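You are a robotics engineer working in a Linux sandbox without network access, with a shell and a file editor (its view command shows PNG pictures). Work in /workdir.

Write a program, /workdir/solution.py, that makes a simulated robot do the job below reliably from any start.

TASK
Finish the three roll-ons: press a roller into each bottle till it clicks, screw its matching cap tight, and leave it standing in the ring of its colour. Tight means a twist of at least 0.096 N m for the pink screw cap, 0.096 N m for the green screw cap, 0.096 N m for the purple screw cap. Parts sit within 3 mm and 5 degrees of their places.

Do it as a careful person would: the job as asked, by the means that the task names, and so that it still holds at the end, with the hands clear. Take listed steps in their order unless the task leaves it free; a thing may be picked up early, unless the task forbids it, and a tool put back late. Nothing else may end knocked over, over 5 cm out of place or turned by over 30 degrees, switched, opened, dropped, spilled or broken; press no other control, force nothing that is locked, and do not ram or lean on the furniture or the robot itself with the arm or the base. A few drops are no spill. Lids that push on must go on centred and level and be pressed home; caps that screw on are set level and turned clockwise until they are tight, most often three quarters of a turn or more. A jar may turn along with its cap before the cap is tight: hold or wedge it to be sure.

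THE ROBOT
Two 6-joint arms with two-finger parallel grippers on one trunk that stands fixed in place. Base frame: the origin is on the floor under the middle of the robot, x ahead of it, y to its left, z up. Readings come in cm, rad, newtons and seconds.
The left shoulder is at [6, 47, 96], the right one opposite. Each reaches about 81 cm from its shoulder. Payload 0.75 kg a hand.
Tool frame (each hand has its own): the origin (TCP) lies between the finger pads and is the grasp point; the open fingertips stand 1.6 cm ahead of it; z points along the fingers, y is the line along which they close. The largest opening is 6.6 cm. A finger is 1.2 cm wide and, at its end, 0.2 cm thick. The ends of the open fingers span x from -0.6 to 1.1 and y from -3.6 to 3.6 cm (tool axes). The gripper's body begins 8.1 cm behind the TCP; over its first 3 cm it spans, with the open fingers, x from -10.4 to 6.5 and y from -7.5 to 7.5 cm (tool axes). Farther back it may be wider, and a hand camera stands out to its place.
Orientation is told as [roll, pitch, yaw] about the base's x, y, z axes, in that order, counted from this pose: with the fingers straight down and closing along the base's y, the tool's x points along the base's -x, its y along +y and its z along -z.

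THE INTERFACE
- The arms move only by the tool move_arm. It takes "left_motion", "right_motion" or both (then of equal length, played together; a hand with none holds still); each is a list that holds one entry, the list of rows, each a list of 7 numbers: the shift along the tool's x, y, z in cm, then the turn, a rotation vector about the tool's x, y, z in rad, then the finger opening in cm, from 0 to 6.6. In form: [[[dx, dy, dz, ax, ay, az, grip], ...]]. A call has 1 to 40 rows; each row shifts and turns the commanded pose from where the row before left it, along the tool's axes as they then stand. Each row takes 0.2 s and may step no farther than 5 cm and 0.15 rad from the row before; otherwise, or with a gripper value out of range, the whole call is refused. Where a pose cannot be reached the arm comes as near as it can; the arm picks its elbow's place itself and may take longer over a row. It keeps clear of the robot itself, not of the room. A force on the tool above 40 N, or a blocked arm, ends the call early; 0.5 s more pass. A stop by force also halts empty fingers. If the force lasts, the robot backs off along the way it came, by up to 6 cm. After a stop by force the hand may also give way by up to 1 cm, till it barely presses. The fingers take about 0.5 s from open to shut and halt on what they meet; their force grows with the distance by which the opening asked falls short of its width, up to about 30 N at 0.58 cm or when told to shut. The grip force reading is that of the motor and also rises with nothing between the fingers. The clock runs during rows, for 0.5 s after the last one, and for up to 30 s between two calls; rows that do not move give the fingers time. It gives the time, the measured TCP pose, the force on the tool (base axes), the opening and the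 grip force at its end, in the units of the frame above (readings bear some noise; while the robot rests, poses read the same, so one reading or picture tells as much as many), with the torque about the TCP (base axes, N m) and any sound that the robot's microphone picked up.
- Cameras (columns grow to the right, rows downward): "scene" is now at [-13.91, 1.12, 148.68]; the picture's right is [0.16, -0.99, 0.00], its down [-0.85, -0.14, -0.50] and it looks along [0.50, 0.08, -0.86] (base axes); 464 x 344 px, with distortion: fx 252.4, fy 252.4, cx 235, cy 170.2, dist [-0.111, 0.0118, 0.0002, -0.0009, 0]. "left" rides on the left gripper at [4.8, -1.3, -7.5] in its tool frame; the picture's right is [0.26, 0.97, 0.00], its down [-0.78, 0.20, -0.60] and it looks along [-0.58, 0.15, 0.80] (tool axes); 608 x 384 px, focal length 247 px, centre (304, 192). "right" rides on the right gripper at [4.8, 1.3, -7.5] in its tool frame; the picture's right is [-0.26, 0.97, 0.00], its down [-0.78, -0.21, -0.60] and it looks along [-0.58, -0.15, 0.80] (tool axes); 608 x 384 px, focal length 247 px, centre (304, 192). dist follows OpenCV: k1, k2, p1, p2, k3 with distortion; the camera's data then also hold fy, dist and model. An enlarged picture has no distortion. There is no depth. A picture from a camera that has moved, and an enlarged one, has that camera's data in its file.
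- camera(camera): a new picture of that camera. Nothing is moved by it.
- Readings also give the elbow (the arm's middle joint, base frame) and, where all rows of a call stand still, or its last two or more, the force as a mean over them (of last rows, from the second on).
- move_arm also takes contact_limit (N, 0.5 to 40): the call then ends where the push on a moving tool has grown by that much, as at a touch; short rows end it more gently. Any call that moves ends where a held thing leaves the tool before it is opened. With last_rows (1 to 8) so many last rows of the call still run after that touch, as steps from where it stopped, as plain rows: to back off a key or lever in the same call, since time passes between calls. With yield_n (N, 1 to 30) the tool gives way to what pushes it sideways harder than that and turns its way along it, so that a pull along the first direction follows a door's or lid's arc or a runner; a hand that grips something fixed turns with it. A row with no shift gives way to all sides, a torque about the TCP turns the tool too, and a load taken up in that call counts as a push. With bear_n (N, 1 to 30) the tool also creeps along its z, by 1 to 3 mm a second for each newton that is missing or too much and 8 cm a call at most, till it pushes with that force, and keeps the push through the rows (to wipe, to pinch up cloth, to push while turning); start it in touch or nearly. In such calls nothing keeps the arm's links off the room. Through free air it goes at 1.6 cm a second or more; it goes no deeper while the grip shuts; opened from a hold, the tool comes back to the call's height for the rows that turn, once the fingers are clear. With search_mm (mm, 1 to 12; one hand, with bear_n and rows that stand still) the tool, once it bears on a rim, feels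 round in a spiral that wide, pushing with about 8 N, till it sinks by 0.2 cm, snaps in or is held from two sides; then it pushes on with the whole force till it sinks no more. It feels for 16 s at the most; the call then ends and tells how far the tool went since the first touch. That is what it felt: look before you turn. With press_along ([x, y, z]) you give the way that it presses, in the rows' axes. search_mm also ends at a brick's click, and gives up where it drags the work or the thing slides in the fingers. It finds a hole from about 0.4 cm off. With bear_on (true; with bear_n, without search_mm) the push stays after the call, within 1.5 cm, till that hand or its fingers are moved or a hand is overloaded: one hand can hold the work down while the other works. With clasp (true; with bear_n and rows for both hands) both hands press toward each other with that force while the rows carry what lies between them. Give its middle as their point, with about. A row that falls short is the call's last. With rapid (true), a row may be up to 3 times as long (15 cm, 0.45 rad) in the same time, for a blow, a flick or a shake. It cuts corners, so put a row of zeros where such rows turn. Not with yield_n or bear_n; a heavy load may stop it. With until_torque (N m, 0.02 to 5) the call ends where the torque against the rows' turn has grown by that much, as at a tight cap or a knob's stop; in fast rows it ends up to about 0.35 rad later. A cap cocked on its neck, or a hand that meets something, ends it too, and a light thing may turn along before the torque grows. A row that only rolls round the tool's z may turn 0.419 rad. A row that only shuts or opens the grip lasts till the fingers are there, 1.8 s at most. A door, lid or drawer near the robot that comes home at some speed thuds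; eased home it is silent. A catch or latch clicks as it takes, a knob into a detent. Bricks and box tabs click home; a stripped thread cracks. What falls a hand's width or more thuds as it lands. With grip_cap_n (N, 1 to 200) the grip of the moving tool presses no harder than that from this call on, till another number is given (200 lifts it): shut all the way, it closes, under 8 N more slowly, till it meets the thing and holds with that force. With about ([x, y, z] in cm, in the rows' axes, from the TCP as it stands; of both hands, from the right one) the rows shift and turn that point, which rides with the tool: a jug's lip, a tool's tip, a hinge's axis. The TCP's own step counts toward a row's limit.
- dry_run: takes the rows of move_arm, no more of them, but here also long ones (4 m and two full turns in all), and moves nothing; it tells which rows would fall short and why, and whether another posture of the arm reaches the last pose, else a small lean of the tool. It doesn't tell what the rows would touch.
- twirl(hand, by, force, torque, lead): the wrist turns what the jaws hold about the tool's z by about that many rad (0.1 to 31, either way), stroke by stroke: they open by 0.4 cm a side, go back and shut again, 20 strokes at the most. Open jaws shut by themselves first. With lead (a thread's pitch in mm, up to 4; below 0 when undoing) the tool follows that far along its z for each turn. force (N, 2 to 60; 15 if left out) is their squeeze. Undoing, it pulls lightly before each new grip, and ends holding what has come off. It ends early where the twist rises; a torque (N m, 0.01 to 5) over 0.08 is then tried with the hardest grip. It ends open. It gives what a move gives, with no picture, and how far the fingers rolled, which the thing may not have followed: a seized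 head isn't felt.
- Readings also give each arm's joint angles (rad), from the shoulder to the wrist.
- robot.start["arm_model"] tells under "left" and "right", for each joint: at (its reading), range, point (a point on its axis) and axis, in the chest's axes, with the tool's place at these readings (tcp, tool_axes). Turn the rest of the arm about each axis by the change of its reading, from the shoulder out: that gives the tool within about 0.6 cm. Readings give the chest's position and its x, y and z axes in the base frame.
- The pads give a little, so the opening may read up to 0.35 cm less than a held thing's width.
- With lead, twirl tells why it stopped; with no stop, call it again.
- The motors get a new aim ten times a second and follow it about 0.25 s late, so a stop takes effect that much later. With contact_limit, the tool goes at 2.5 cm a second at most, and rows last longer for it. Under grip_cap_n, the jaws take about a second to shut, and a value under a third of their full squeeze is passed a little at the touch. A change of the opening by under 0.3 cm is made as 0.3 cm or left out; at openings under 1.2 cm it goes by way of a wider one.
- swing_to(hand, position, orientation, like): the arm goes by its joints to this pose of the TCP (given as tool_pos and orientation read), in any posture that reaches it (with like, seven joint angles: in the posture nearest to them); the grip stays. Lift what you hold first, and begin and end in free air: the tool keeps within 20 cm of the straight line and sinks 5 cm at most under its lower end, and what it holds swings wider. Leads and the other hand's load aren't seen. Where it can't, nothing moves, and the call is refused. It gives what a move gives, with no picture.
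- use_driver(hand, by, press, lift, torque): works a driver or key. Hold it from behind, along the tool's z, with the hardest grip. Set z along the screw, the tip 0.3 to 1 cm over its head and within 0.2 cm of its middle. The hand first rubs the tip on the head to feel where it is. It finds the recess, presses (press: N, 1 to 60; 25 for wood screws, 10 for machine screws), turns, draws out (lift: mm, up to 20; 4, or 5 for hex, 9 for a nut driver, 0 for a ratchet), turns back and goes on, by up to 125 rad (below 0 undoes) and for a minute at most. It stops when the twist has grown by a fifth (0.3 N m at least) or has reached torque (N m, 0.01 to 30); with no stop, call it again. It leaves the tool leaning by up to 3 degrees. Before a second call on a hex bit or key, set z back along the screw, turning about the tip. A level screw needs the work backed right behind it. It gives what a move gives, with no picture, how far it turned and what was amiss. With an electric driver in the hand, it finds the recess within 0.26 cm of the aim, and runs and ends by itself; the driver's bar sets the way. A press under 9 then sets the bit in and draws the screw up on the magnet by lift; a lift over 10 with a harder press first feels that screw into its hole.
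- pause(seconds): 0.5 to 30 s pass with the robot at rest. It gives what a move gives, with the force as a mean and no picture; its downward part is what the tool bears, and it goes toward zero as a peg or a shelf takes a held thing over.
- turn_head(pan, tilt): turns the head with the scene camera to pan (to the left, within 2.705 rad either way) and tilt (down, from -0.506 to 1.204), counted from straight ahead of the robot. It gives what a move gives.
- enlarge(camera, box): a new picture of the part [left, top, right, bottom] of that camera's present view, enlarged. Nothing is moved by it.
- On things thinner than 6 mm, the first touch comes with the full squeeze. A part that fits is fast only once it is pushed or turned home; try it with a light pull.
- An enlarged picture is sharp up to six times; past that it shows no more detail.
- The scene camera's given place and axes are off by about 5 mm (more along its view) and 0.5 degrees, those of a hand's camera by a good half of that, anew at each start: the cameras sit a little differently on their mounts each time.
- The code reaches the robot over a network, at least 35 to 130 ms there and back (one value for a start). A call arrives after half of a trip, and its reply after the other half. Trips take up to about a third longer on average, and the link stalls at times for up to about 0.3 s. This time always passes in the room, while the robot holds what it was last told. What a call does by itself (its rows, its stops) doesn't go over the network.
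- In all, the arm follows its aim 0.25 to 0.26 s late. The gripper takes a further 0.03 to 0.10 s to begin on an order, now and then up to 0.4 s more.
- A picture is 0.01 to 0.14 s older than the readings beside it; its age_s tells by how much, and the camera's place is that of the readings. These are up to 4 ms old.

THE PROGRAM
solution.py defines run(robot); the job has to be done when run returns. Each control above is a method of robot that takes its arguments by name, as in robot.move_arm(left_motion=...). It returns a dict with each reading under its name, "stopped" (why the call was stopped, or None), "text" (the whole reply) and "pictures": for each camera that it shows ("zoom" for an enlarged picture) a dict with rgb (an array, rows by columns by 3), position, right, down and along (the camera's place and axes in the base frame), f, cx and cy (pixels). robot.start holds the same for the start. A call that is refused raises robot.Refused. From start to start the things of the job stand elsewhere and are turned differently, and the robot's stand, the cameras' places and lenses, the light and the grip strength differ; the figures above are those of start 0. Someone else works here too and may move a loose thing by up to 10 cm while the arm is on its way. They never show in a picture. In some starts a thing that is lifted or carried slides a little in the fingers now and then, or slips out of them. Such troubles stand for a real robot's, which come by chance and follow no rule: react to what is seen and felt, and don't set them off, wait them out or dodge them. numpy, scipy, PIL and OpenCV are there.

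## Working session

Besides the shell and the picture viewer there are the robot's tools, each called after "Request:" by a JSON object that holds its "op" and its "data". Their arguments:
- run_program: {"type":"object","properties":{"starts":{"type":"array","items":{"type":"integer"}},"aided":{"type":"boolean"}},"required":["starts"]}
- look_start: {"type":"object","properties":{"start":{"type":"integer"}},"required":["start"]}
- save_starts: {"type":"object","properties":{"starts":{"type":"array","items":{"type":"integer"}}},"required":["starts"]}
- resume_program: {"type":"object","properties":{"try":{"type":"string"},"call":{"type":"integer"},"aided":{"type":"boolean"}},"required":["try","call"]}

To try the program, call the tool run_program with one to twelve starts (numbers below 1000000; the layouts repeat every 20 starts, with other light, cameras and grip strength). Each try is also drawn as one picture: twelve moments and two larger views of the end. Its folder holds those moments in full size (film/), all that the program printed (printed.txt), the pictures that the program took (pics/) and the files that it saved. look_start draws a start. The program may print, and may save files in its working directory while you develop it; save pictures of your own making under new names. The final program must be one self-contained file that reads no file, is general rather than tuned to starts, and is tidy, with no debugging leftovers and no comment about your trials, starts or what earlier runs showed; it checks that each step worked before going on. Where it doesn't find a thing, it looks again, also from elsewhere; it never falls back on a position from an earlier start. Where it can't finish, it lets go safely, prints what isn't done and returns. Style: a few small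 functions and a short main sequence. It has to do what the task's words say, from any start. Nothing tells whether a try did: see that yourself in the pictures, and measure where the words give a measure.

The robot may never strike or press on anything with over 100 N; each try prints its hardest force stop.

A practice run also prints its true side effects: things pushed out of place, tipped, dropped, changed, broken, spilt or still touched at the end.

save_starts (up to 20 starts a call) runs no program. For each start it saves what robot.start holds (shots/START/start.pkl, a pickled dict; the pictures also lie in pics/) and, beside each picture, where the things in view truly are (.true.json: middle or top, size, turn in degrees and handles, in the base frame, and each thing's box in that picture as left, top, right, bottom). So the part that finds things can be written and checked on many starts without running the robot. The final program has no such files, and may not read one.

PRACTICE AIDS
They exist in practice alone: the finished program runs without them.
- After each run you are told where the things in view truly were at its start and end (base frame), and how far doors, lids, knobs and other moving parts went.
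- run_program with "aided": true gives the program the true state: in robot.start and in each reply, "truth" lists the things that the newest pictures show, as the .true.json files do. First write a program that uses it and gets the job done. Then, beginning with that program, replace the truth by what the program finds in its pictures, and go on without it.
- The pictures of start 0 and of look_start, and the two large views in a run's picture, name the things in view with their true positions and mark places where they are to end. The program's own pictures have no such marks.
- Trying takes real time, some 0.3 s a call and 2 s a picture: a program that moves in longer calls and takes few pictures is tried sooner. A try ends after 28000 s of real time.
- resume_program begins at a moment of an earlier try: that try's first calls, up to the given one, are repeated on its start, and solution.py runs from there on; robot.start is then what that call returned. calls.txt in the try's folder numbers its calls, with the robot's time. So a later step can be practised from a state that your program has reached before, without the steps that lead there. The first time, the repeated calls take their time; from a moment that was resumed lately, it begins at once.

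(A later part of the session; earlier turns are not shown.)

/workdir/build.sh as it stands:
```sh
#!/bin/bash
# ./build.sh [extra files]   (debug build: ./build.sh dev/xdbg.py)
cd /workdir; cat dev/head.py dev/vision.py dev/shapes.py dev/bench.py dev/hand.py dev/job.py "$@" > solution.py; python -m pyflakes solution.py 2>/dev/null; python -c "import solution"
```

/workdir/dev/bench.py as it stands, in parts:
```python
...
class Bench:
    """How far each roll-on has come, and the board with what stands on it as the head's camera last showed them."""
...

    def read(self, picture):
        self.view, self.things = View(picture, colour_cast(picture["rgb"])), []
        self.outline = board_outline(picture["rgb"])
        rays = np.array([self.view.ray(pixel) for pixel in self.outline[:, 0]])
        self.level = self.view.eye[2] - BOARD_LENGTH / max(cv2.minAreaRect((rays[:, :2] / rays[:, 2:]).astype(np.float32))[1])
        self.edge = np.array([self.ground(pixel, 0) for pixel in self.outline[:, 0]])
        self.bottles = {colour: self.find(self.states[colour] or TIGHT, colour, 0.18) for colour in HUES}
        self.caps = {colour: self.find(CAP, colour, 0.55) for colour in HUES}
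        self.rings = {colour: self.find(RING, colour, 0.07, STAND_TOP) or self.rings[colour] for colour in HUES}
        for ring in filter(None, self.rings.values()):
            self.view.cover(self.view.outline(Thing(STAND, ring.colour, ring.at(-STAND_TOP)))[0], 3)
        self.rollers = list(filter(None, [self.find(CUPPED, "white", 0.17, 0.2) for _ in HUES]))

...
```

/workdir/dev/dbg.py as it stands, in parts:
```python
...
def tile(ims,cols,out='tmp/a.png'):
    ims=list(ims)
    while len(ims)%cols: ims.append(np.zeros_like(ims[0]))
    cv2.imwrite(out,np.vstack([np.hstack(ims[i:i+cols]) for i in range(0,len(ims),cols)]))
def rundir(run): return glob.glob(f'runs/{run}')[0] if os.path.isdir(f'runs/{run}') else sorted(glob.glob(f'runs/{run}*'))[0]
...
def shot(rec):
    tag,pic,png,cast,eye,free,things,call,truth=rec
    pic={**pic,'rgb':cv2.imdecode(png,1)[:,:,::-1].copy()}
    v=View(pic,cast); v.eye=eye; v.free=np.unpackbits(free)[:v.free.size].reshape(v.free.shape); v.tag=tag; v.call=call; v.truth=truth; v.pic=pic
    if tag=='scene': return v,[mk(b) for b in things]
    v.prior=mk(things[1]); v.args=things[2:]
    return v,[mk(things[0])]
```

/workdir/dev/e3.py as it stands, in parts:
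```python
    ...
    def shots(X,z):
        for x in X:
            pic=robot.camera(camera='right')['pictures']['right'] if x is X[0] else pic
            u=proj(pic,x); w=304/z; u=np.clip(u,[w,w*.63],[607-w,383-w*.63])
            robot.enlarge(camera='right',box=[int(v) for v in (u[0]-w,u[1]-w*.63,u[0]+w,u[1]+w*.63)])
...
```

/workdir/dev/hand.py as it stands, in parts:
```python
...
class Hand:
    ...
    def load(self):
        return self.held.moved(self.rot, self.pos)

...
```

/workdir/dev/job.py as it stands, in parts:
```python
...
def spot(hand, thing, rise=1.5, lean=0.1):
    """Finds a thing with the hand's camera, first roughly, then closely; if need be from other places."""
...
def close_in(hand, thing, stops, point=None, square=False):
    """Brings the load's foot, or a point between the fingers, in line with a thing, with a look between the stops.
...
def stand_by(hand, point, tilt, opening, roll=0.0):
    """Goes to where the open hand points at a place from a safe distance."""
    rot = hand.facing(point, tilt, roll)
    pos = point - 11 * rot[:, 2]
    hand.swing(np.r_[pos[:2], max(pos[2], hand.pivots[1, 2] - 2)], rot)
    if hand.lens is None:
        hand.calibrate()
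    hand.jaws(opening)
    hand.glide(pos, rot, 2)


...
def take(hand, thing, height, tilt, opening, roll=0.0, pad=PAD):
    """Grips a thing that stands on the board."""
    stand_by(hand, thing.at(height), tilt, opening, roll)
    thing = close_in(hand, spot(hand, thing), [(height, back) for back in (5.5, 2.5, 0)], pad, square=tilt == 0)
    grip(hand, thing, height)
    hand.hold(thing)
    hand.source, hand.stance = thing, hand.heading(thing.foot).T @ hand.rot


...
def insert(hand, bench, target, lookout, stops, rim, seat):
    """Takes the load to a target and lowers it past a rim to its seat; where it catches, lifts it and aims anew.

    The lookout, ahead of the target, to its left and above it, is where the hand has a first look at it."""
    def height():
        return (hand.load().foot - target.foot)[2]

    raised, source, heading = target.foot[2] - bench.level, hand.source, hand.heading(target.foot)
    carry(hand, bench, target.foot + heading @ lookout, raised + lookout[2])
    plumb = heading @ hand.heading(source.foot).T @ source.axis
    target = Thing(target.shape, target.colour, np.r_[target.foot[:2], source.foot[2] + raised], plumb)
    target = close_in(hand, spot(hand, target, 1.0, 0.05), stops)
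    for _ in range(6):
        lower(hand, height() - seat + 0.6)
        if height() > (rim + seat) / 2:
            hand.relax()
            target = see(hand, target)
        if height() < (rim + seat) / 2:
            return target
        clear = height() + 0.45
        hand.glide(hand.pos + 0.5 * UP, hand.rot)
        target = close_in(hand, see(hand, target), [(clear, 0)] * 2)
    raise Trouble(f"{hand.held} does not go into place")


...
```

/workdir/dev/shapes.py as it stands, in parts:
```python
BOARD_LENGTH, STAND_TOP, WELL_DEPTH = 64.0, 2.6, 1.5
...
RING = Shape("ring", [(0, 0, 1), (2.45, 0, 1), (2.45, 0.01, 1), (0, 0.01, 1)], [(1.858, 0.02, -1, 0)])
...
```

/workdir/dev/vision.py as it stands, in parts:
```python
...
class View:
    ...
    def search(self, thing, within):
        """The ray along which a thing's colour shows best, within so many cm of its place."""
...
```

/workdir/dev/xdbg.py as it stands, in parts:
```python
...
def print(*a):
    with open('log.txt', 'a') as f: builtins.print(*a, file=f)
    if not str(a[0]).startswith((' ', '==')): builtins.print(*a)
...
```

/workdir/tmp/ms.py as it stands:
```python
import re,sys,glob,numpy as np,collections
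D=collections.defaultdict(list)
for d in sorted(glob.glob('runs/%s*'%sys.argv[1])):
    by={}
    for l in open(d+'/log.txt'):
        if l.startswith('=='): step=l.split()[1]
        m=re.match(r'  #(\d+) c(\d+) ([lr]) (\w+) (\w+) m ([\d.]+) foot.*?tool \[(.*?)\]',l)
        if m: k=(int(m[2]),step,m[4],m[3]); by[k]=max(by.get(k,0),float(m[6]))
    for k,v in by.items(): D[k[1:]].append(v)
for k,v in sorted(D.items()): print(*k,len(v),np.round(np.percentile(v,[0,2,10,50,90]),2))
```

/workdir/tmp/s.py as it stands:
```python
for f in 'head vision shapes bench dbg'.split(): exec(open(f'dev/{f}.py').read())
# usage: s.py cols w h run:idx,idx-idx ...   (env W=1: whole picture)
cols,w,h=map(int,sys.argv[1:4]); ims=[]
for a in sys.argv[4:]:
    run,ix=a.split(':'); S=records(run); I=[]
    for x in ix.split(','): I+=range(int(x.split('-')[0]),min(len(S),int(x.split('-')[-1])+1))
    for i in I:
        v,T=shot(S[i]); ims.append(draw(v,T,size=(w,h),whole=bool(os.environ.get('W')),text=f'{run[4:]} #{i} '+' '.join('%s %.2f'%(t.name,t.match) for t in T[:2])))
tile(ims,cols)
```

Request:
{"op": "run_program", "data": {"starts": [1052,1017,1008,1071,1047,1026], "aided": true}}

```text
start 1052: the program ran to its end; ended at 1215 s after 810 calls; force stops 0; side effects: none; picture: runs/052_start1052/film.png
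truly, at the start (base frame, cm): counter stand middle [56.0, -3.4, 76.2], turned -45.0 degrees; rose bottle middle [39.0, 17.1, 78.7], turned -45.0 degrees; mint bottle middle [47.2, 9.0, 78.7], turned -45.0 degrees; lavender bottle middle [38.5, 8.5, 78.7], turned -45.0 degrees; roller middle [29.1, 5.1, 76.4], turned -45.0 degrees; pink screw cap middle [64.5, -26.7, 76.6], turned -45.0 degrees; roller middle [33.0, 1.2, 76.4], turned -45.0 degrees; green screw cap middle [73.7, -21.1, 76.6], turned -45.0 degrees; roller middle [36.9, -2.7, 76.4], turned -45.0 degrees; purple screw cap middle [64.1, -17.9, 76.6], turned -45.0 degrees; roll-on kit board middle [53.5, -5.9, 74.9], turned -45.0 degrees
truly, at the end (base frame, cm): counter stand middle [56.6, -2.8, 76.2], turned -46.0 degrees; rose bottle middle [52.9, 1.0, 79.7], turned -84.0 degrees; mint bottle middle [56.7, -2.8, 79.7], turned -78.0 degrees; lavender bottle middle [60.4, -6.6, 79.7], turned -75.0 degrees; pink screw cap middle [52.9, 1.0, 84.1], turned 156.0 degrees; roller middle [52.9, 1.0, 84.2], turned -66.0 degrees; green screw cap middle [56.7, -2.8, 84.1], turned 150.0 degrees; roller middle [60.4, -6.6, 84.2], turned -68.0 degrees; purple screw cap middle [60.4, -6.6, 84.1], turned 142.0 degrees
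cpu 108 calls 810

start 1017: the program ran to its end; ended at 1453 s after 983 calls; force stops 0; side effects: none; picture: runs/052_start1017/film.png
truly, at the start (base frame, cm): counter stand middle [56.7, -4.0, 76.2], turned -45.0 degrees; rose bottle middle [39.8, 16.6, 78.7], turned -45.0 degrees; mint bottle middle [47.9, 8.4, 78.7], turned -45.0 degrees; lavender bottle middle [39.2, 8.0, 78.7], turned -45.0 degrees; roller middle [29.8, 4.6, 76.4], turned -45.0 degrees; pink screw cap middle [65.1, -27.3, 76.6], turned -45.0 degrees; roller middle [33.7, 0.7, 76.4], turned -45.0 degrees; green screw cap middle [74.3, -21.7, 76.6], turned -45.0 degrees; roller middle [37.6, -3.2, 76.4], turned -45.0 degrees; purple screw cap middle [64.8, -18.5, 76.6], turned -45.0 degrees
truly, at the end (base frame, cm): counter stand middle [57.6, -3.4, 76.2], turned -44.0 degrees; rose bottle middle [53.8, 0.3, 79.7], turned -73.0 degrees; mint bottle middle [57.7, -3.4, 79.7], turned -75.0 degrees; lavender bottle middle [61.5, -7.2, 79.7], turned -82.0 degrees; pink screw cap middle [53.8, 0.3, 84.1], turned 156.0 degrees; roller middle [53.8, 0.3, 84.2], turned -53.0 degrees; green screw cap middle [57.7, -3.4, 84.1], turned 147.0 degrees; roller middle [61.5, -7.2, 84.2], turned -73.0 degrees; purple screw cap middle [61.5, -7.2, 84.1], turned 138.0 degrees
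cpu 117 calls 983

start 1008: the program ran to its end; ended at 1187 s after 831 calls; force stops 0; side effects: none; picture: runs/052_start1008/film.png
truly, at the start (base frame, cm): counter stand middle [56.9, -3.9, 76.2], turned -47.0 degrees; rose bottle middle [40.8, 17.3, 78.7], turned -47.0 degrees; mint bottle middle [48.5, 8.9, 78.7], turned -47.0 degrees; lavender bottle middle [39.8, 8.7, 78.7], turned -47.0 degrees; roller middle [30.4, 5.7, 76.4], turned -47.0 degrees; pink screw cap middle [64.4, -27.5, 76.6], turned -47.0 degrees; roller middle [34.1, 1.7, 76.4], turned -47.0 degrees; green screw cap middle [73.8, -22.2, 76.6], turned -47.0 degrees; roller middle [37.8, -2.4, 76.4], turned -47.0 degrees; purple screw cap middle [64.4, -18.7, 76.6], turned -47.0 degrees; roll-on kit board middle [54.3, -6.2, 74.9], turned -47.0 degrees; roll-on leaflet middle [70.4, 24.8, 87.3], turned -42.0 degrees
truly, at the end (base frame, cm): counter stand middle [57.6, -3.2, 76.2], turned -47.0 degrees; rose bottle middle [53.9, 0.7, 79.7], turned -84.0 degrees; mint bottle middle [57.6, -3.2, 79.7], turned -82.0 degrees; lavender bottle middle [61.3, -7.1, 79.7], turned -86.0 degrees; pink screw cap middle [53.9, 0.7, 84.1], turned 157.0 degrees; roller middle [53.9, 0.7, 84.2], turned -70.0 degrees; green screw cap middle [57.6, -3.2, 84.1], turned 140.0 degrees; roller middle [61.3, -7.1, 84.2], turned -80.0 degrees; purple screw cap middle [61.3, -7.1, 84.1], turned 137.0 degrees
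cpu 109 calls 831

start 1071: the program ran to its end; ended at 1367 s after 912 calls; force stops 0; side effects: none; picture: runs/052_start1071/film.png
truly, at the start (base frame, cm): counter stand middle [56.6, -3.8, 76.2], turned -48.0 degrees; rose bottle middle [40.8, 17.7, 78.7], turned -48.0 degrees; mint bottle middle [48.5, 9.1, 78.7], turned -48.0 degrees; lavender bottle middle [39.8, 9.1, 78.7], turned -48.0 degrees; roller middle [30.2, 6.3, 76.4], turned -48.0 degrees; pink screw cap middle [63.6, -27.6, 76.6], turned -48.0 degrees; roller middle [33.9, 2.2, 76.4], turned -48.0 degrees; green screw cap middle [73.1, -22.5, 76.6], turned -48.0 degrees; roller middle [37.5, -1.9, 76.4], turned -48.0 degrees; purple screw cap middle [63.8, -18.7, 76.6], turned -48.0 degrees; roll-on kit board middle [53.9, -6.1, 74.9], turned -48.0 degrees; roll-on leaflet middle [76.5, 20.7, 87.3], turned -40.0 degrees
truly, at the end (base frame, cm): counter stand middle [56.9, -3.2, 76.2], turned -48.0 degrees; rose bottle middle [53.3, 0.8, 79.7], turned -82.0 degrees; mint bottle middle [56.9, -3.1, 79.7], turned -82.0 degrees; lavender bottle middle [60.5, -7.2, 79.7], turned -81.0 degrees; roller middle [60.5, -7.2, 84.2], turned -68.0 degrees; pink screw cap middle [53.3, 0.8, 84.1], turned 155.0 degrees; roller middle [53.3, 0.8, 84.2], turned -62.0 degrees; green screw cap middle [56.9, -3.1, 84.1], turned 146.0 degrees; roller middle [56.9, -3.1, 84.2], turned -65.0 degrees; purple screw cap middle [60.5, -7.2, 84.1], turned 138.0 degrees
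Trouble: the pink cap is not seen where it was
Trouble: the green bottle is not seen where it was
Trouble: the green bottle is not seen where it was
Trouble: the green bottle is not seen where it was
cpu 158 calls 912

start 1047: the program ran to its end; ended at 1249 s after 856 calls; force stops 0; side effects: none; picture: runs/052_start1047/film.png
truly, at the start (base frame, cm): counter stand middle [56.8, -3.6, 76.2], turned -47.0 degrees; rose bottle middle [40.5, 17.4, 78.7], turned -47.0 degrees; mint bottle middle [48.3, 9.1, 78.7], turned -47.0 degrees; lavender bottle middle [39.6, 8.8, 78.7], turned -47.0 degrees; pink screw cap middle [64.5, -27.2, 76.6], turned -47.0 degrees; green screw cap middle [73.9, -21.8, 76.6], turned -47.0 degrees; roller middle [37.7, -2.3, 76.4], turned -47.0 degrees; purple screw cap middle [64.4, -18.3, 76.6], turned -47.0 degrees; roll-on kit board middle [54.2, -6.0, 74.9], turned -47.0 degrees
truly, at the end (base frame, cm): counter stand middle [57.1, -3.2, 76.2], turned -48.0 degrees; rose bottle middle [53.5, 0.7, 79.7], turned -85.0 degrees; mint bottle middle [57.1, -3.2, 79.7], turned -78.0 degrees; lavender bottle middle [60.8, -7.2, 79.7], turned -80.0 degrees; pink screw cap middle [53.5, 0.7, 84.1], turned 153.0 degrees; roller middle [53.5, 0.7, 84.2], turned -64.0 degrees; green screw cap middle [57.1, -3.2, 84.1], turned 150.0 degrees; roller middle [60.8, -7.2, 84.2], turned -72.0 degrees; purple screw cap middle [60.8, -7.2, 84.1], turned 146.0 degrees
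cpu 122 calls 856

start 1026: the program ran to its end; ended at 1324 s after 893 calls; force stops 0; side effects: none; picture: runs/052_start1026/film.png
truly, at the start (base frame, cm): counter stand middle [56.9, -4.8, 76.2], turned -46.0 degrees; rose bottle middle [40.3, 16.0, 78.7], turned -46.0 degrees; mint bottle middle [48.2, 7.8, 78.7], turned -46.0 degrees; lavender bottle middle [39.5, 7.4, 78.7], turned -46.0 degrees; roller middle [30.1, 4.2, 76.4], turned -46.0 degrees; pink screw cap middle [64.9, -28.2, 76.6], turned -46.0 degrees; roller middle [34.0, 0.2, 76.4], turned -46.0 degrees; green screw cap middle [74.2, -22.7, 76.6], turned -46.0 degrees; roller middle [37.8, -3.7, 76.4], turned -46.0 degrees; purple screw cap middle [64.7, -19.4, 76.6], turned -46.0 degrees; roll-on kit board middle [54.4, -7.2, 74.9], turned -46.0 degrees
truly, at the end (base frame, cm): counter stand middle [57.3, -4.4, 76.2], turned -48.0 degrees; rose bottle middle [53.7, -0.4, 79.7], turned -77.0 degrees; mint bottle middle [57.3, -4.3, 79.7], turned -80.0 degrees; lavender bottle middle [60.9, -8.4, 79.7], turned -76.0 degrees; pink screw cap middle [53.7, -0.4, 84.1], turned 162.0 degrees; roller middle [53.7, -0.4, 84.2], turned -61.0 degrees; green screw cap middle [57.3, -4.3, 84.1], turned 144.0 degrees; roller middle [60.9, -8.4, 84.2], turned -70.0 degrees; purple screw cap middle [60.9, -8.4, 84.1], turned 141.0 degrees
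cpu 109 calls 893
```

```bash
cd /workdir && grep -n -B9 -A1 'green bottle is not seen' runs/052_start1071/log.txt | cut -c1-200; python tmp/ms.py 052 2>&1 | tail -30
```

```text
253-    press 8 l t 874.3 pos [48.18  8.26 84.73] q [1.15 1.04 0.08] lead [ 0  7  5 -1  0  2] F [3.1, -3.3, 9.4] Tz -0.02 op 1.93 
254-    ! 588 move_arm t 875.5 heard: snap
255-    press 11 l t 875.5 pos [48.17  8.31 84.61] q [1.15 1.04 0.08] lead [ 0 11 10  0 -2  3] F [-1.9, 1.4, 11.0] Tz -0.01 op 1.93 heard: snap
256-    release l t 881.5 pos [47.25  9.18 90.61] q [1.15 1.15 0.08] lead [ -2 -53 -10   3  -2   3] F [-0.7, 0.1, -3.9] Tz 0.01 op 4.51 
257-  #135 c597 survey level 72.5 TIGpu[61.5 -6.3] 0.59 LOAgr[48.5 10.5] 0.48 TIGpi[54.2  2. ] 0.53 CAPgr[ 73.1 -21.1] 0.99 RINgr[56.8 -2.1] 0.28
258-== shift call 597 cpu 91 the green bottle
259-  #136 c601 l LOADED green m 0.54 foot [49.79  6.93 72.89] ax [0.01 0.03] moved [ 1.25 -3.54  0.38] tool [-2.64 -1.93 16.01]
260-  #137 c602 l LOADED green m 0.54 foot [49.7   7.06 73.23] ax [0.01 0.03] moved [-0.12  0.06  0.34] tool [-2.59 -1.88 15.61]
261-  #138 c604 l LOADED green m 0.48 foot [48.91  7.54 73.43] ax [-0.01  0.05] moved [-0.83  0.38  0.27] tool [ 1.83 -0.39 10.49]
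262:Trouble: the green bottle is not seen where it was
263-== clear_hands call 604 cpu 94
264-    release l t 902.0 pos [48.45  9.09 89.22] q [1.07 1.19 0.01] lead [ -5 -53  -3   4   2  -2] F [4.2, -3.3, -1.4] Tz -0.02 op 5.53 
265-  #139 c612 survey level 72.5 TIGpu[61.  -6.5] 0.55 LOAgr[48.1 10.3] 0.47 TIGpi[53.7  1.8] 0.54 CAPgr[ 72.7 -21.3] 0.98 RINgr[56.3 -2.3] 0.32
266-== shift call 612 cpu 95 the green bottle
267-  #140 c616 l LOADED green m 0.52 foot [49.73  7.04 73.06] ax [0.01 0.03] moved [ 1.6  -3.22  0.56] tool [-2.55 -1.29 15.69]
268-  #141 c617 l LOADED green m 0.52 foot [49.4   7.3  73.98] ax [-0.03  0.01] moved [-0.35  0.2   0.92] tool [-2.35 -1.29 14.68]
269-  #142 c619 l LOADED green m 0.51 foot [48.79  7.6  74.09] ax [-0.03  0.02] moved [-0.52  0.27  0.21] tool [ 1.61 -0.01 10.77]
270-  #143 c621 l LOADED green m 0.46 foot [48.74  7.71 74.05] ax [-0.03  0.02] moved [ 0.04  0.04 -0.04] tool [0.79 0.03 8.  ]
271:Trouble: the green bottle is not seen where it was
272-== clear_hands call 621 cpu 98
--
274-  #144 c630 survey level 72.6 TIGpu[61.3 -6.4] 0.56 LOAgr[48.4 10.3] 0.45 TIGpi[54.   1.9] 0.50 CAPgr[ 73.  -21.2] 0.95 RINgr[56.6 -2.1] 0.29
275-== shift call 630 cpu 100 the green bottle
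276-  #145 c634 l LOADED green m 0.51 foot [49.69  7.08 73.2 ] ax [-0.03 -0.  ] moved [ 1.33 -3.26  0.63] tool [-2.39 -1.49 15.8 ]
277-  #146 c635 l LOADED green m 0.46 foot [49.3   7.42 74.33] ax [-0.04  0.02] moved [-0.33  0.35  1.13] tool [-2.14 -1.48 14.56]
278-  #147 c637 l LOADED green m 0.57 foot [49.71  6.95 73.49] ax [0.02 0.  ] moved [ 1.35 -3.39  0.92] tool [-2.95 -3.53 17.76]
279-  #148 c638 l LOADED green m 0.46 foot [49.48  7.29 74.48] ax [-0.05  0.01] moved [-0.27  0.33  0.99] tool [-2.68 -3.44 16.77]
280-  #149 c640 l LOADED green m 0.48 foot [49.78  7.07 73.07] ax [-0.02  0.  ] moved [ 1.42 -3.27  0.5 ] tool [-2.71  0.43 18.22]
281-  #150 c641 l LOADED green m 0.50 foot [49.49  7.24 73.9 ] ax [-0.03  0.02] moved [-0.26  0.16  0.82] tool [-2.5   0.38 17.36]
282-  #151 c643 l LOADED green m 0.46 foot [48.82  7.56 73.99] ax [-0.03  0.03] moved [-0.52  0.23  0.23] tool [ 1.49 -0.33 10.71]
283:Trouble: the green bottle is not seen where it was
284-== clear_hands call 643 cpu 106
fit_roller CUPPED l 72 [0.56 0.59 0.75 0.88 0.92]
fit_roller OPEN l 94 [0.66 0.68 0.7  0.76 0.82]
fit_roller ROLLER l 94 [0.61 0.63 0.71 0.77 0.81]
put_in_ring RING r 93 [0.62 0.64 0.73 0.95 1.  ]
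put_in_ring TIGHT r 165 [0.64 0.67 0.71 0.76 0.81]
screw_cap LOOSE l 72 [0.61 0.7  0.81 0.86 0.9 ]
screw_cap TRUNK r 72 [0.67 0.67 0.71 0.79 0.86]
set_cap CAP r 180 [0.13 0.9  0.93 0.97 1.  ]
set_cap LOADED r 105 [0.69 0.71 0.74 0.81 0.86]
shift CAP r 8 [0.96 0.96 0.96 0.97 0.98]
shift LOADED l 64 [0.43 0.46 0.49 0.73 0.79]
```

```bash
cd /workdir && python tmp/s.py 4 380 520 052_start1071:136-138 052_start1071:140-143 052_start1071:146; grep -n -A14 '#153' runs/052_start1071/log.txt | cut -c1-170
```

```text
288:  #153 c655 l LOADED green m 0.54 foot [49.77  6.98 73.04] ax [0.   0.04] moved [ 1.35 -3.48  0.42] tool [-2.81 -1.85 15.82]
289-  #154 c656 l LOADED green m 0.43 foot [49.33  7.36 74.24] ax [-0.01  0.02] moved [-0.45  0.31  1.21] tool [-2.5  -1.84 14.48]
290-  #155 c658 l LOADED green m 0.64 foot [49.84  6.86 73.29] ax [-0.    0.03] moved [ 1.42 -3.59  0.67] tool [-3.45 -3.73 17.96]
291-  #156 c659 l LOADED green m 0.57 foot [49.49  7.3  74.48] ax [-0.01  0.01] moved [-0.34  0.39  1.2 ] tool [-3.07 -3.64 16.74]
292-  #157 c661 l LOADED green m 0.59 foot [48.66  7.62 74.66] ax [-0.04  0.04] moved [-0.76  0.26  0.28] tool [ 1.69 -0.33 10.54]
293-  #158 c663 l LOADED green m 0.76 foot [48.48  7.82 75.09] ax [-0.05  0.05] moved [-0.08  0.12  0.41] tool [0.95 0.01 7.79]
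294-    grip l t 983.2 pos [48.23  8.24 80.66] q [1.13 1.   0.03] lead [  0 -44   4  -2  -4   6] F [5.4, -4.7, 0.4] Tz 0.01 op 3.08 
295-    carry l t 991.6 pos [40.17  7.16 81.98] q [1.44 0.88 0.03] lead [ 3 -5 -3 -1  4  4] F [1.8, -2.0, 1.2] Tz -0.02 op 3.08 
296-    lower l t 997.2 pos [40.24  7.1  80.57] q [1.44 0.85 0.02] lead [ 4  5 -3 -2  1  9] F [-1.2, 0.4, 10.8] Tz -0.01 op 3.08 
297-    lowered 1.41 of 3.82, short 2.41
298-    release l t 1002.0 pos [39.64  7.85 86.9 ] q [1.45 0.96 0.02] lead [ -1 -45  -3   0   4   3] F [5.2, -6.3, -2.3] Tz 0.0 op 5.08 
299-  #159 c683 survey level 72.5 TIGpu[61.4 -6.3] 0.55 LOAgr[40.6  9.3] 0.41 TIGpi[54.2  2. ] 0.50 CAPgr[ 73.1 -21.1] 0.99 RINgr[56.7 -2.1] 0.27
300-        true mint bottle [40.6, 8.0, 78.7] yaw -55.0 tilt 0
301-== set_cap call 683 cpu 115 the green bottle
302-== shift call 683 cpu 115 the green cap
```

View /workdir/tmp/a.png

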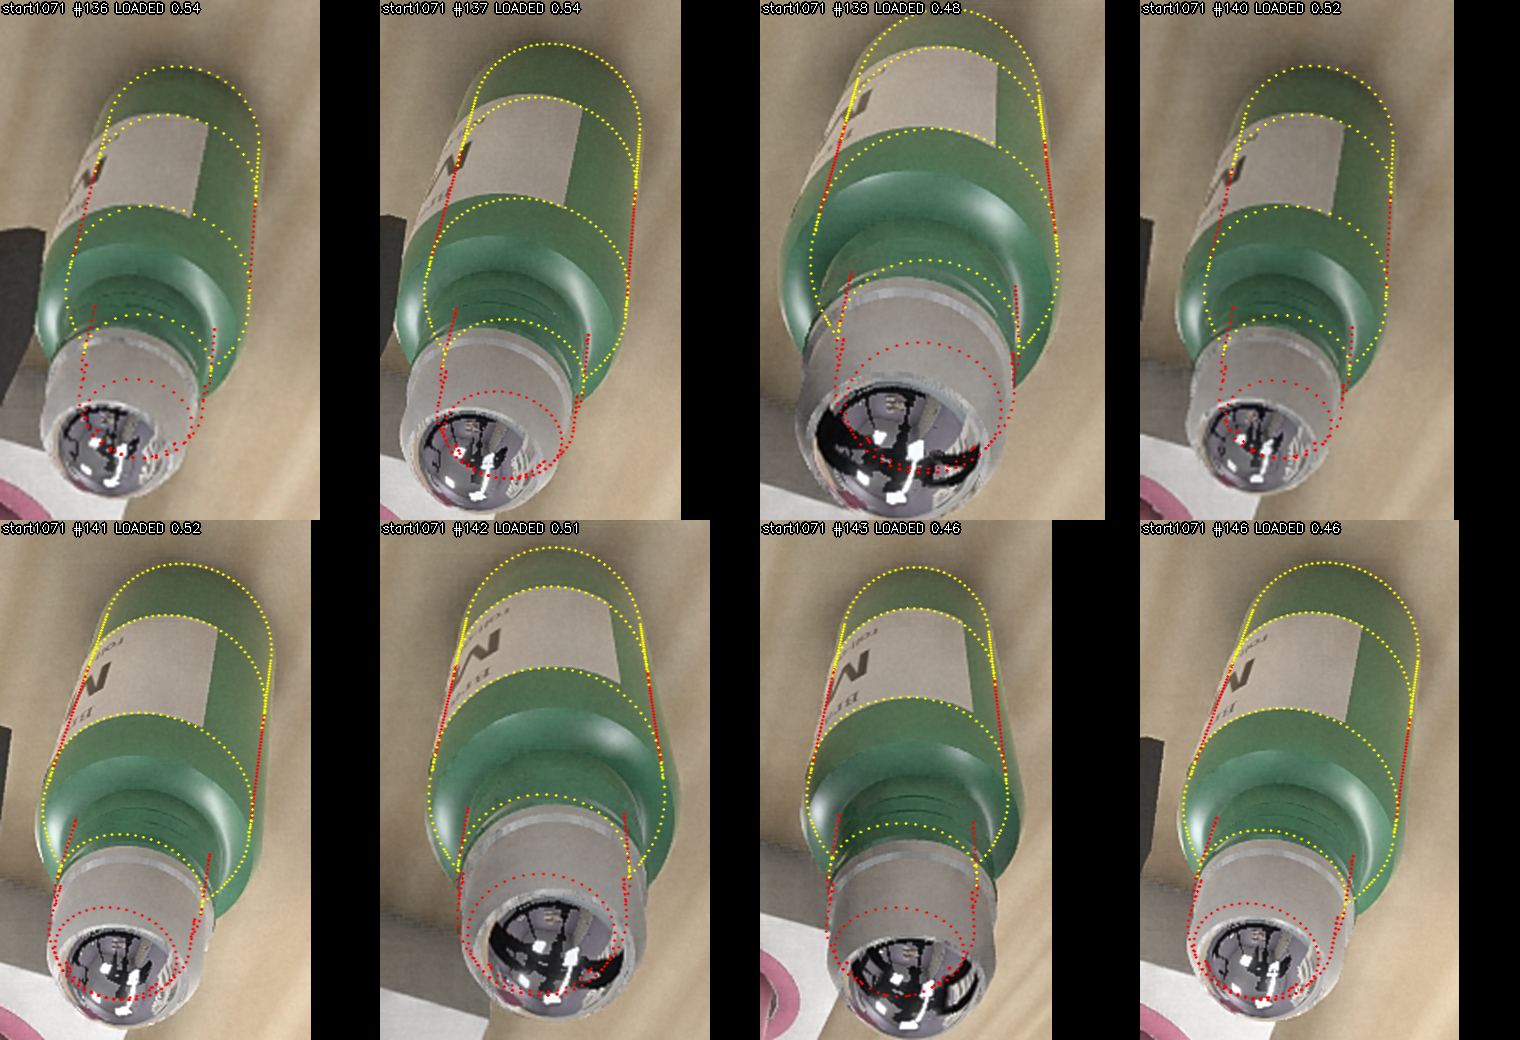

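```bash
cd /workdir && cat > tmp/q5.py <<'E'
import glob,re,numpy as np
np.set_printoptions(precision=1,suppress=True,linewidth=200)
rows=[]
for d in sorted(glob.glob('runs/03[4-7]_*')+glob.glob('runs/05[2-9]_*')):
    lev=None; Z={'l':[],'r':[]}; L=[]; first=True
    for l in open(d+'/log.txt'):
        m=re.search(r'survey level ([\d.]+)',l)
        if m: lev=float(m.group(1)); L.append(lev); n=0
        m=re.match(r'  #\d+ c\d+ (\w) (\w+) \w+ m ([\d.]+) foot \[([^\]]*)\]',l)
        if m and 'LOAD 1' not in l:
            n+=1
            if n==2 and float(m.group(3))>0.6: Z[m.group(1)].append(float(m.group(4).split()[2])-lev)
    rows.append((np.median(L),d[5:],np.percentile(Z['l'],[0,50,100]),np.percentile(Z['r'],[0,50,100])))
for r in sorted(rows): print(*r)
E
python tmp/q5.py; cat > tmp/q6.py <<'E'
for f in 'head vision shapes bench dbg'.split(): exec(open(f'dev/{f}.py').read())
ims=[]
for run in sys.argv[1:]:
    with open(rundir(run)+'/shots.pkl','rb') as f: s=pickle.load(f)
    v,T=shot(s); b=Bench(); b.read(v.pic)
    im=np.ascontiguousarray(v.pic['rgb'][:,:,::-1]); cv2.polylines(im,[b.outline],True,(255,0,0),1)
    c=np.zeros((380,520,3),np.uint8); c[:im.shape[0],:im.shape[1]]=im[:380,:520]; ims.append(cv2.resize(c,None,fx=1.5,fy=1.5))
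    print(run,b.level,cv2.minAreaRect(b.edge[:,:2].astype(np.float32)))
tile(ims,2)
E
python tmp/q6.py 052_start1071 051_start1089
```

```text
72.5 052_start1071 [2.5 2.8 2.9] [1.9 2.1 2.3]
73.9 037_start44 [0.8 0.9 1.1] [0.8 0.9 1.2]
74.0 035_start40 [0.6 0.7 0.8] [0.4 0.5 0.8]
74.0 052_start1052 [0.8 0.9 1.1] [0.8 1.  1.2]
74.05 037_start45 [0.4 1.1 1.5] [0.8 1.3 1.8]
74.1 035_start37 [0.6 0.7 0.9] [1.3 1.5 1.6]
74.1 037_start50 [1.  1.  1.2] [1.  1.  1.2]
74.1 052_start1026 [0.5 0.6 0.8] [1.2 1.3 1.6]
74.3 037_start43 [-0.2 -0.   0.3] [0.9 1.  1.2]
74.3 052_start1017 [0.4 0.5 0.7] [1.1 1.2 1.3]
74.4 034_start33 [0.3 0.5 0.7] [0.  0.2 0.5]
74.4 037_start52 [0.4 0.5 0.8] [0.5 0.8 0.9]
74.5 037_start49 [0.3 0.7 0.8] [0.4 0.5 0.8]
74.6 037_start46 [-0.1  0.   0.2] [0.5 0.7 1. ]
74.6 037_start47 [0.3 0.4 0.5] [0.7 0.7 0.9]
74.6 037_start53 [0.2 0.3 0.6] [-0.3  0.1  0.4]
74.8 035_start28 [-0.4 -0.   0.1] [-0.7 -0.5 -0.1]
74.8 035_start35 [0.1 0.3 0.5] [0.6 0.7 0.9]
74.8 037_start51 [0.1 0.5 0.6] [-0.3 -0.2  0.1]
74.9 037_start48 [-0.2 -0.1  0. ] [-0.9 -0.6 -0.3]
75.0 037_start42 [-0.2 -0.   0.2] [0.3 0.4 0.5]
75.2 035_start34 [-0.4 -0.3 -0.2] [0.  0.1 0.4]
75.3 035_start36 [-0.5 -0.4 -0. ] [-0.6 -0.4 -0.1]
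75.3 035_start39 [-0.6 -0.6 -0.5] [-0.   0.1  0.5]
75.4 035_start27 [-0.6 -0.4 -0.4] [-0.2 -0.1  0.1]
75.4 052_start1008 [-0.7 -0.6 -0.5] [-1.2 -1.1 -0.8]
75.6 036_start41 [-0.9 -0.7 -0.7] [-1.4 -0.9 -0.7]
75.6 052_start1047 [-0.8 -0.6 -0.6] [-0.4 -0.3 -0.1]
75.9 035_start38 [-1.2 -0.9 -0.7] [-0.5 -0.4 -0.4]
76.9 035_start31 [-2.1 -1.7 -1.6] [-2.5 -2.3 -2.1]
052_start1071 72.4838317036061 ((53.66721725463867, -4.687950134277344), (32.50574493408203, 64.0), 41.5817756652832)
051_start1089 76.34071470701092 ((52.88896179199219, -7.742668151855469), (31.88800621032715, 63.99999237060547), 44.568138122558594)
```

View /workdir/tmp/a.png

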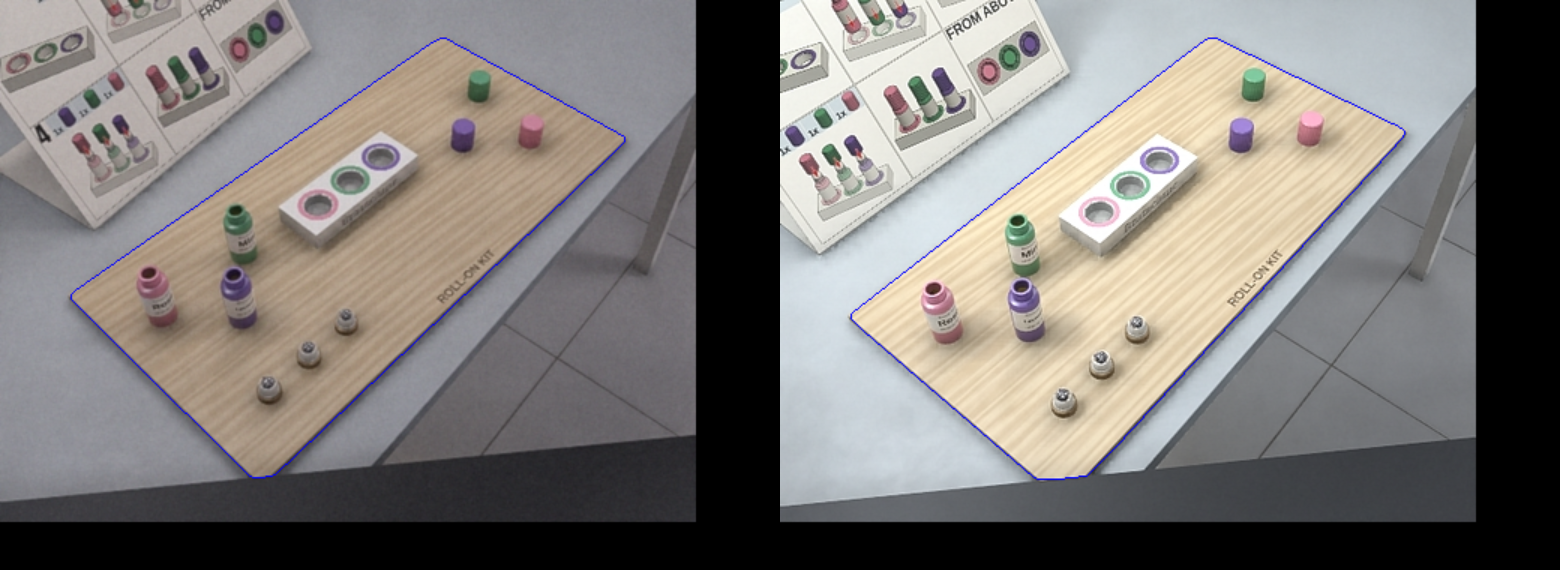

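```bash
cd /workdir && sed -i 's/for _ in range(3)\]/for _ in range(4)][1:]/' tmp/q7.py && time python tmp/q7.py
```

```text
wrong accepted [[13, 1, 0, 0, 1, 0], [0, 0, 0, 0, 0, 0]]
rejected [[13, 2, 0, 0, 1, 24], [0, 0, 0, 0, 0, 0]]
ok [[3, 26, 29, 29, 27, 5], [29, 29, 29, 29, 29, 29]]
other roller [[0, 0, 0, 0, 0, 0], [0, 0, 0, 0, 0, 0]]
real	4m19.672s
user	8m4.945s
sys	0m1.945s
```

```bash
cd /workdir && python - <<'E'
def sub(f,a,b):
    s=open(f).read(); assert s.count(a)==1,(f,a,s.count(a)); open(f,'w').write(s.replace(a,b))
sub('dev/bench.py','''    def read(self, picture):
''','''    def read(self, picture):
        """Finds everything; the board's height comes from its length until a hand has measured it at a cup."""
''')
sub('dev/bench.py','''        self.level = self.view.eye[2] - BOARD_LENGTH / max(cv2.minAreaRect((rays[:, :2] / rays[:, 2:]).astype(np.float32))[1])
''','''        drop = BOARD_LENGTH / max(cv2.minAreaRect((rays[:, :2] / rays[:, 2:]).astype(np.float32))[1])
        self.level = self.cup.foot[2] if self.cup else self.view.eye[2] - drop
        self.view.eye[2] = self.level + drop
''')
sub('dev/job.py','''    thing = close_in(hand, spot(hand, thing), [(height, back) for back in (5.5, 2.5, 0)], pad, square=tilt == 0)''','''    thing = spot(hand, thing, 1.5 if hand.source else 2.5)
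    thing = close_in(hand, thing, [(height, back) for back in (5.5, 2.5, 0)], pad, square=tilt == 0)''')
sub('dev/job.py','''target.foot[2] - bench.level, hand.source''','''STAND_TOP * (target.shape is RING), hand.source''')
E
./build.sh dev/xdbg.py; python tmp/s.py 4 380 380 052_start1052:2-9 052_start1008:2-5; grep -c . runs/052_start1052/log.txt
```

```text
353
```

View /workdir/tmp/a.png

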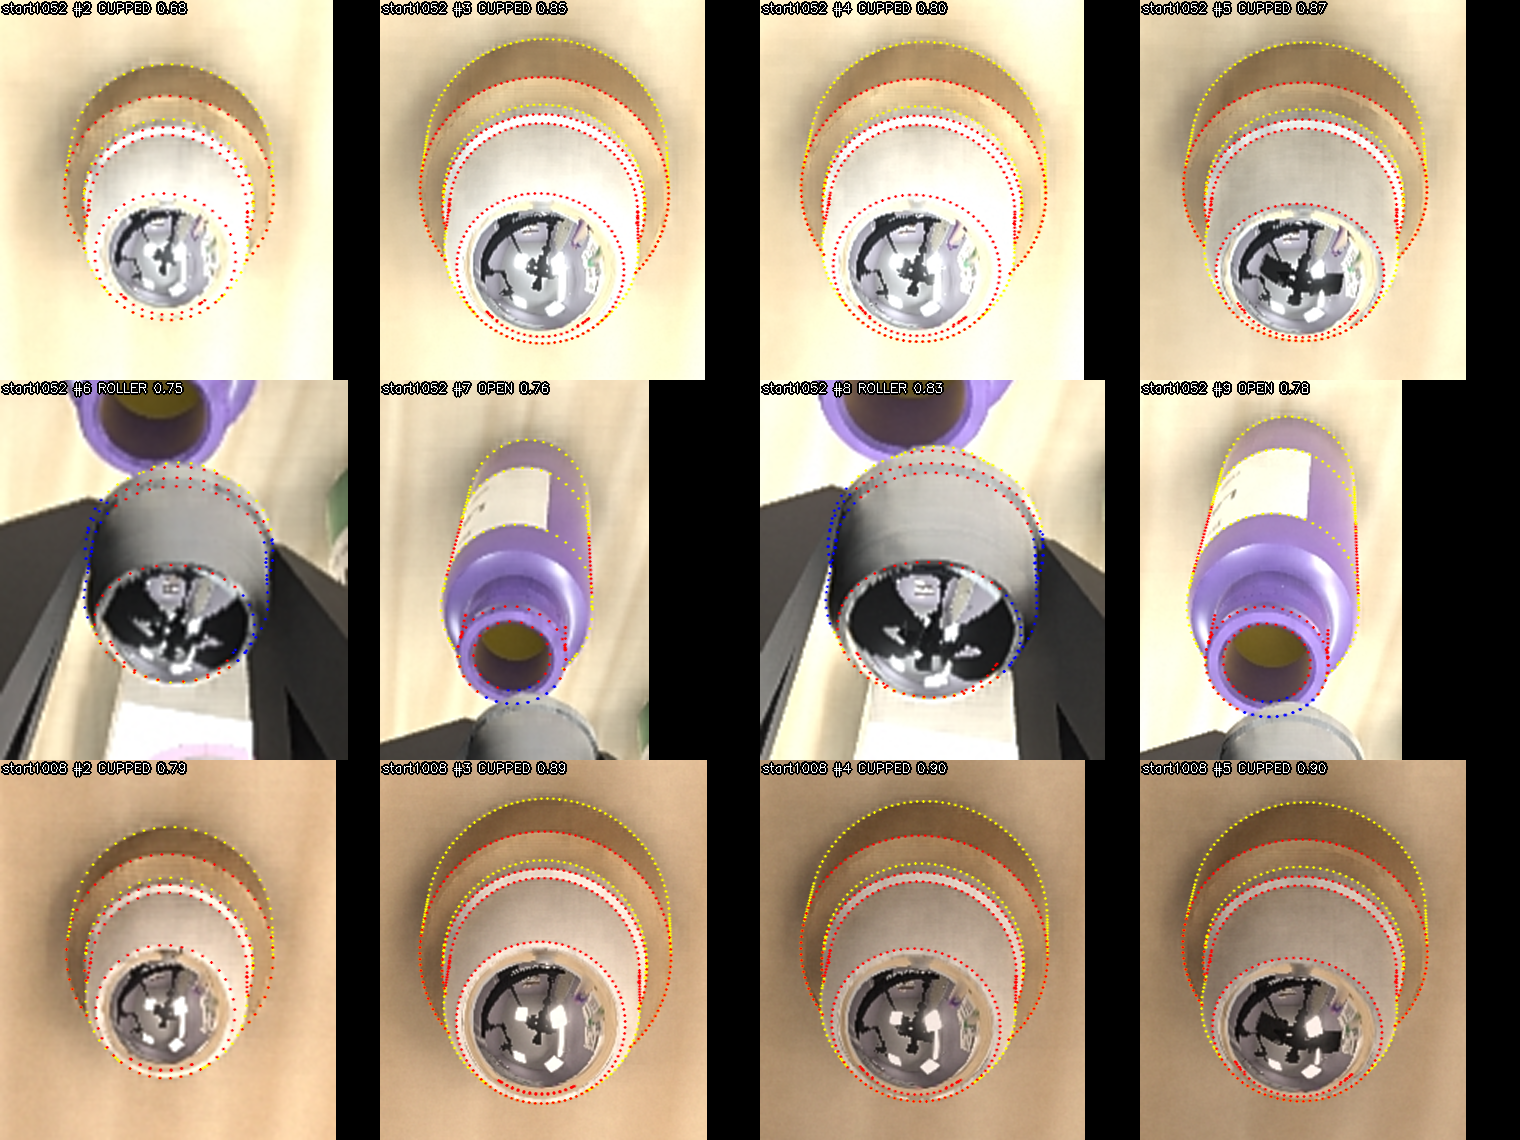

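```bash
cd /workdir && sed -i 's/if hand.lens is None:/if hand.cast is None:/' dev/job.py && ./build.sh dev/xdbg.py
```

```text
(no output)
```

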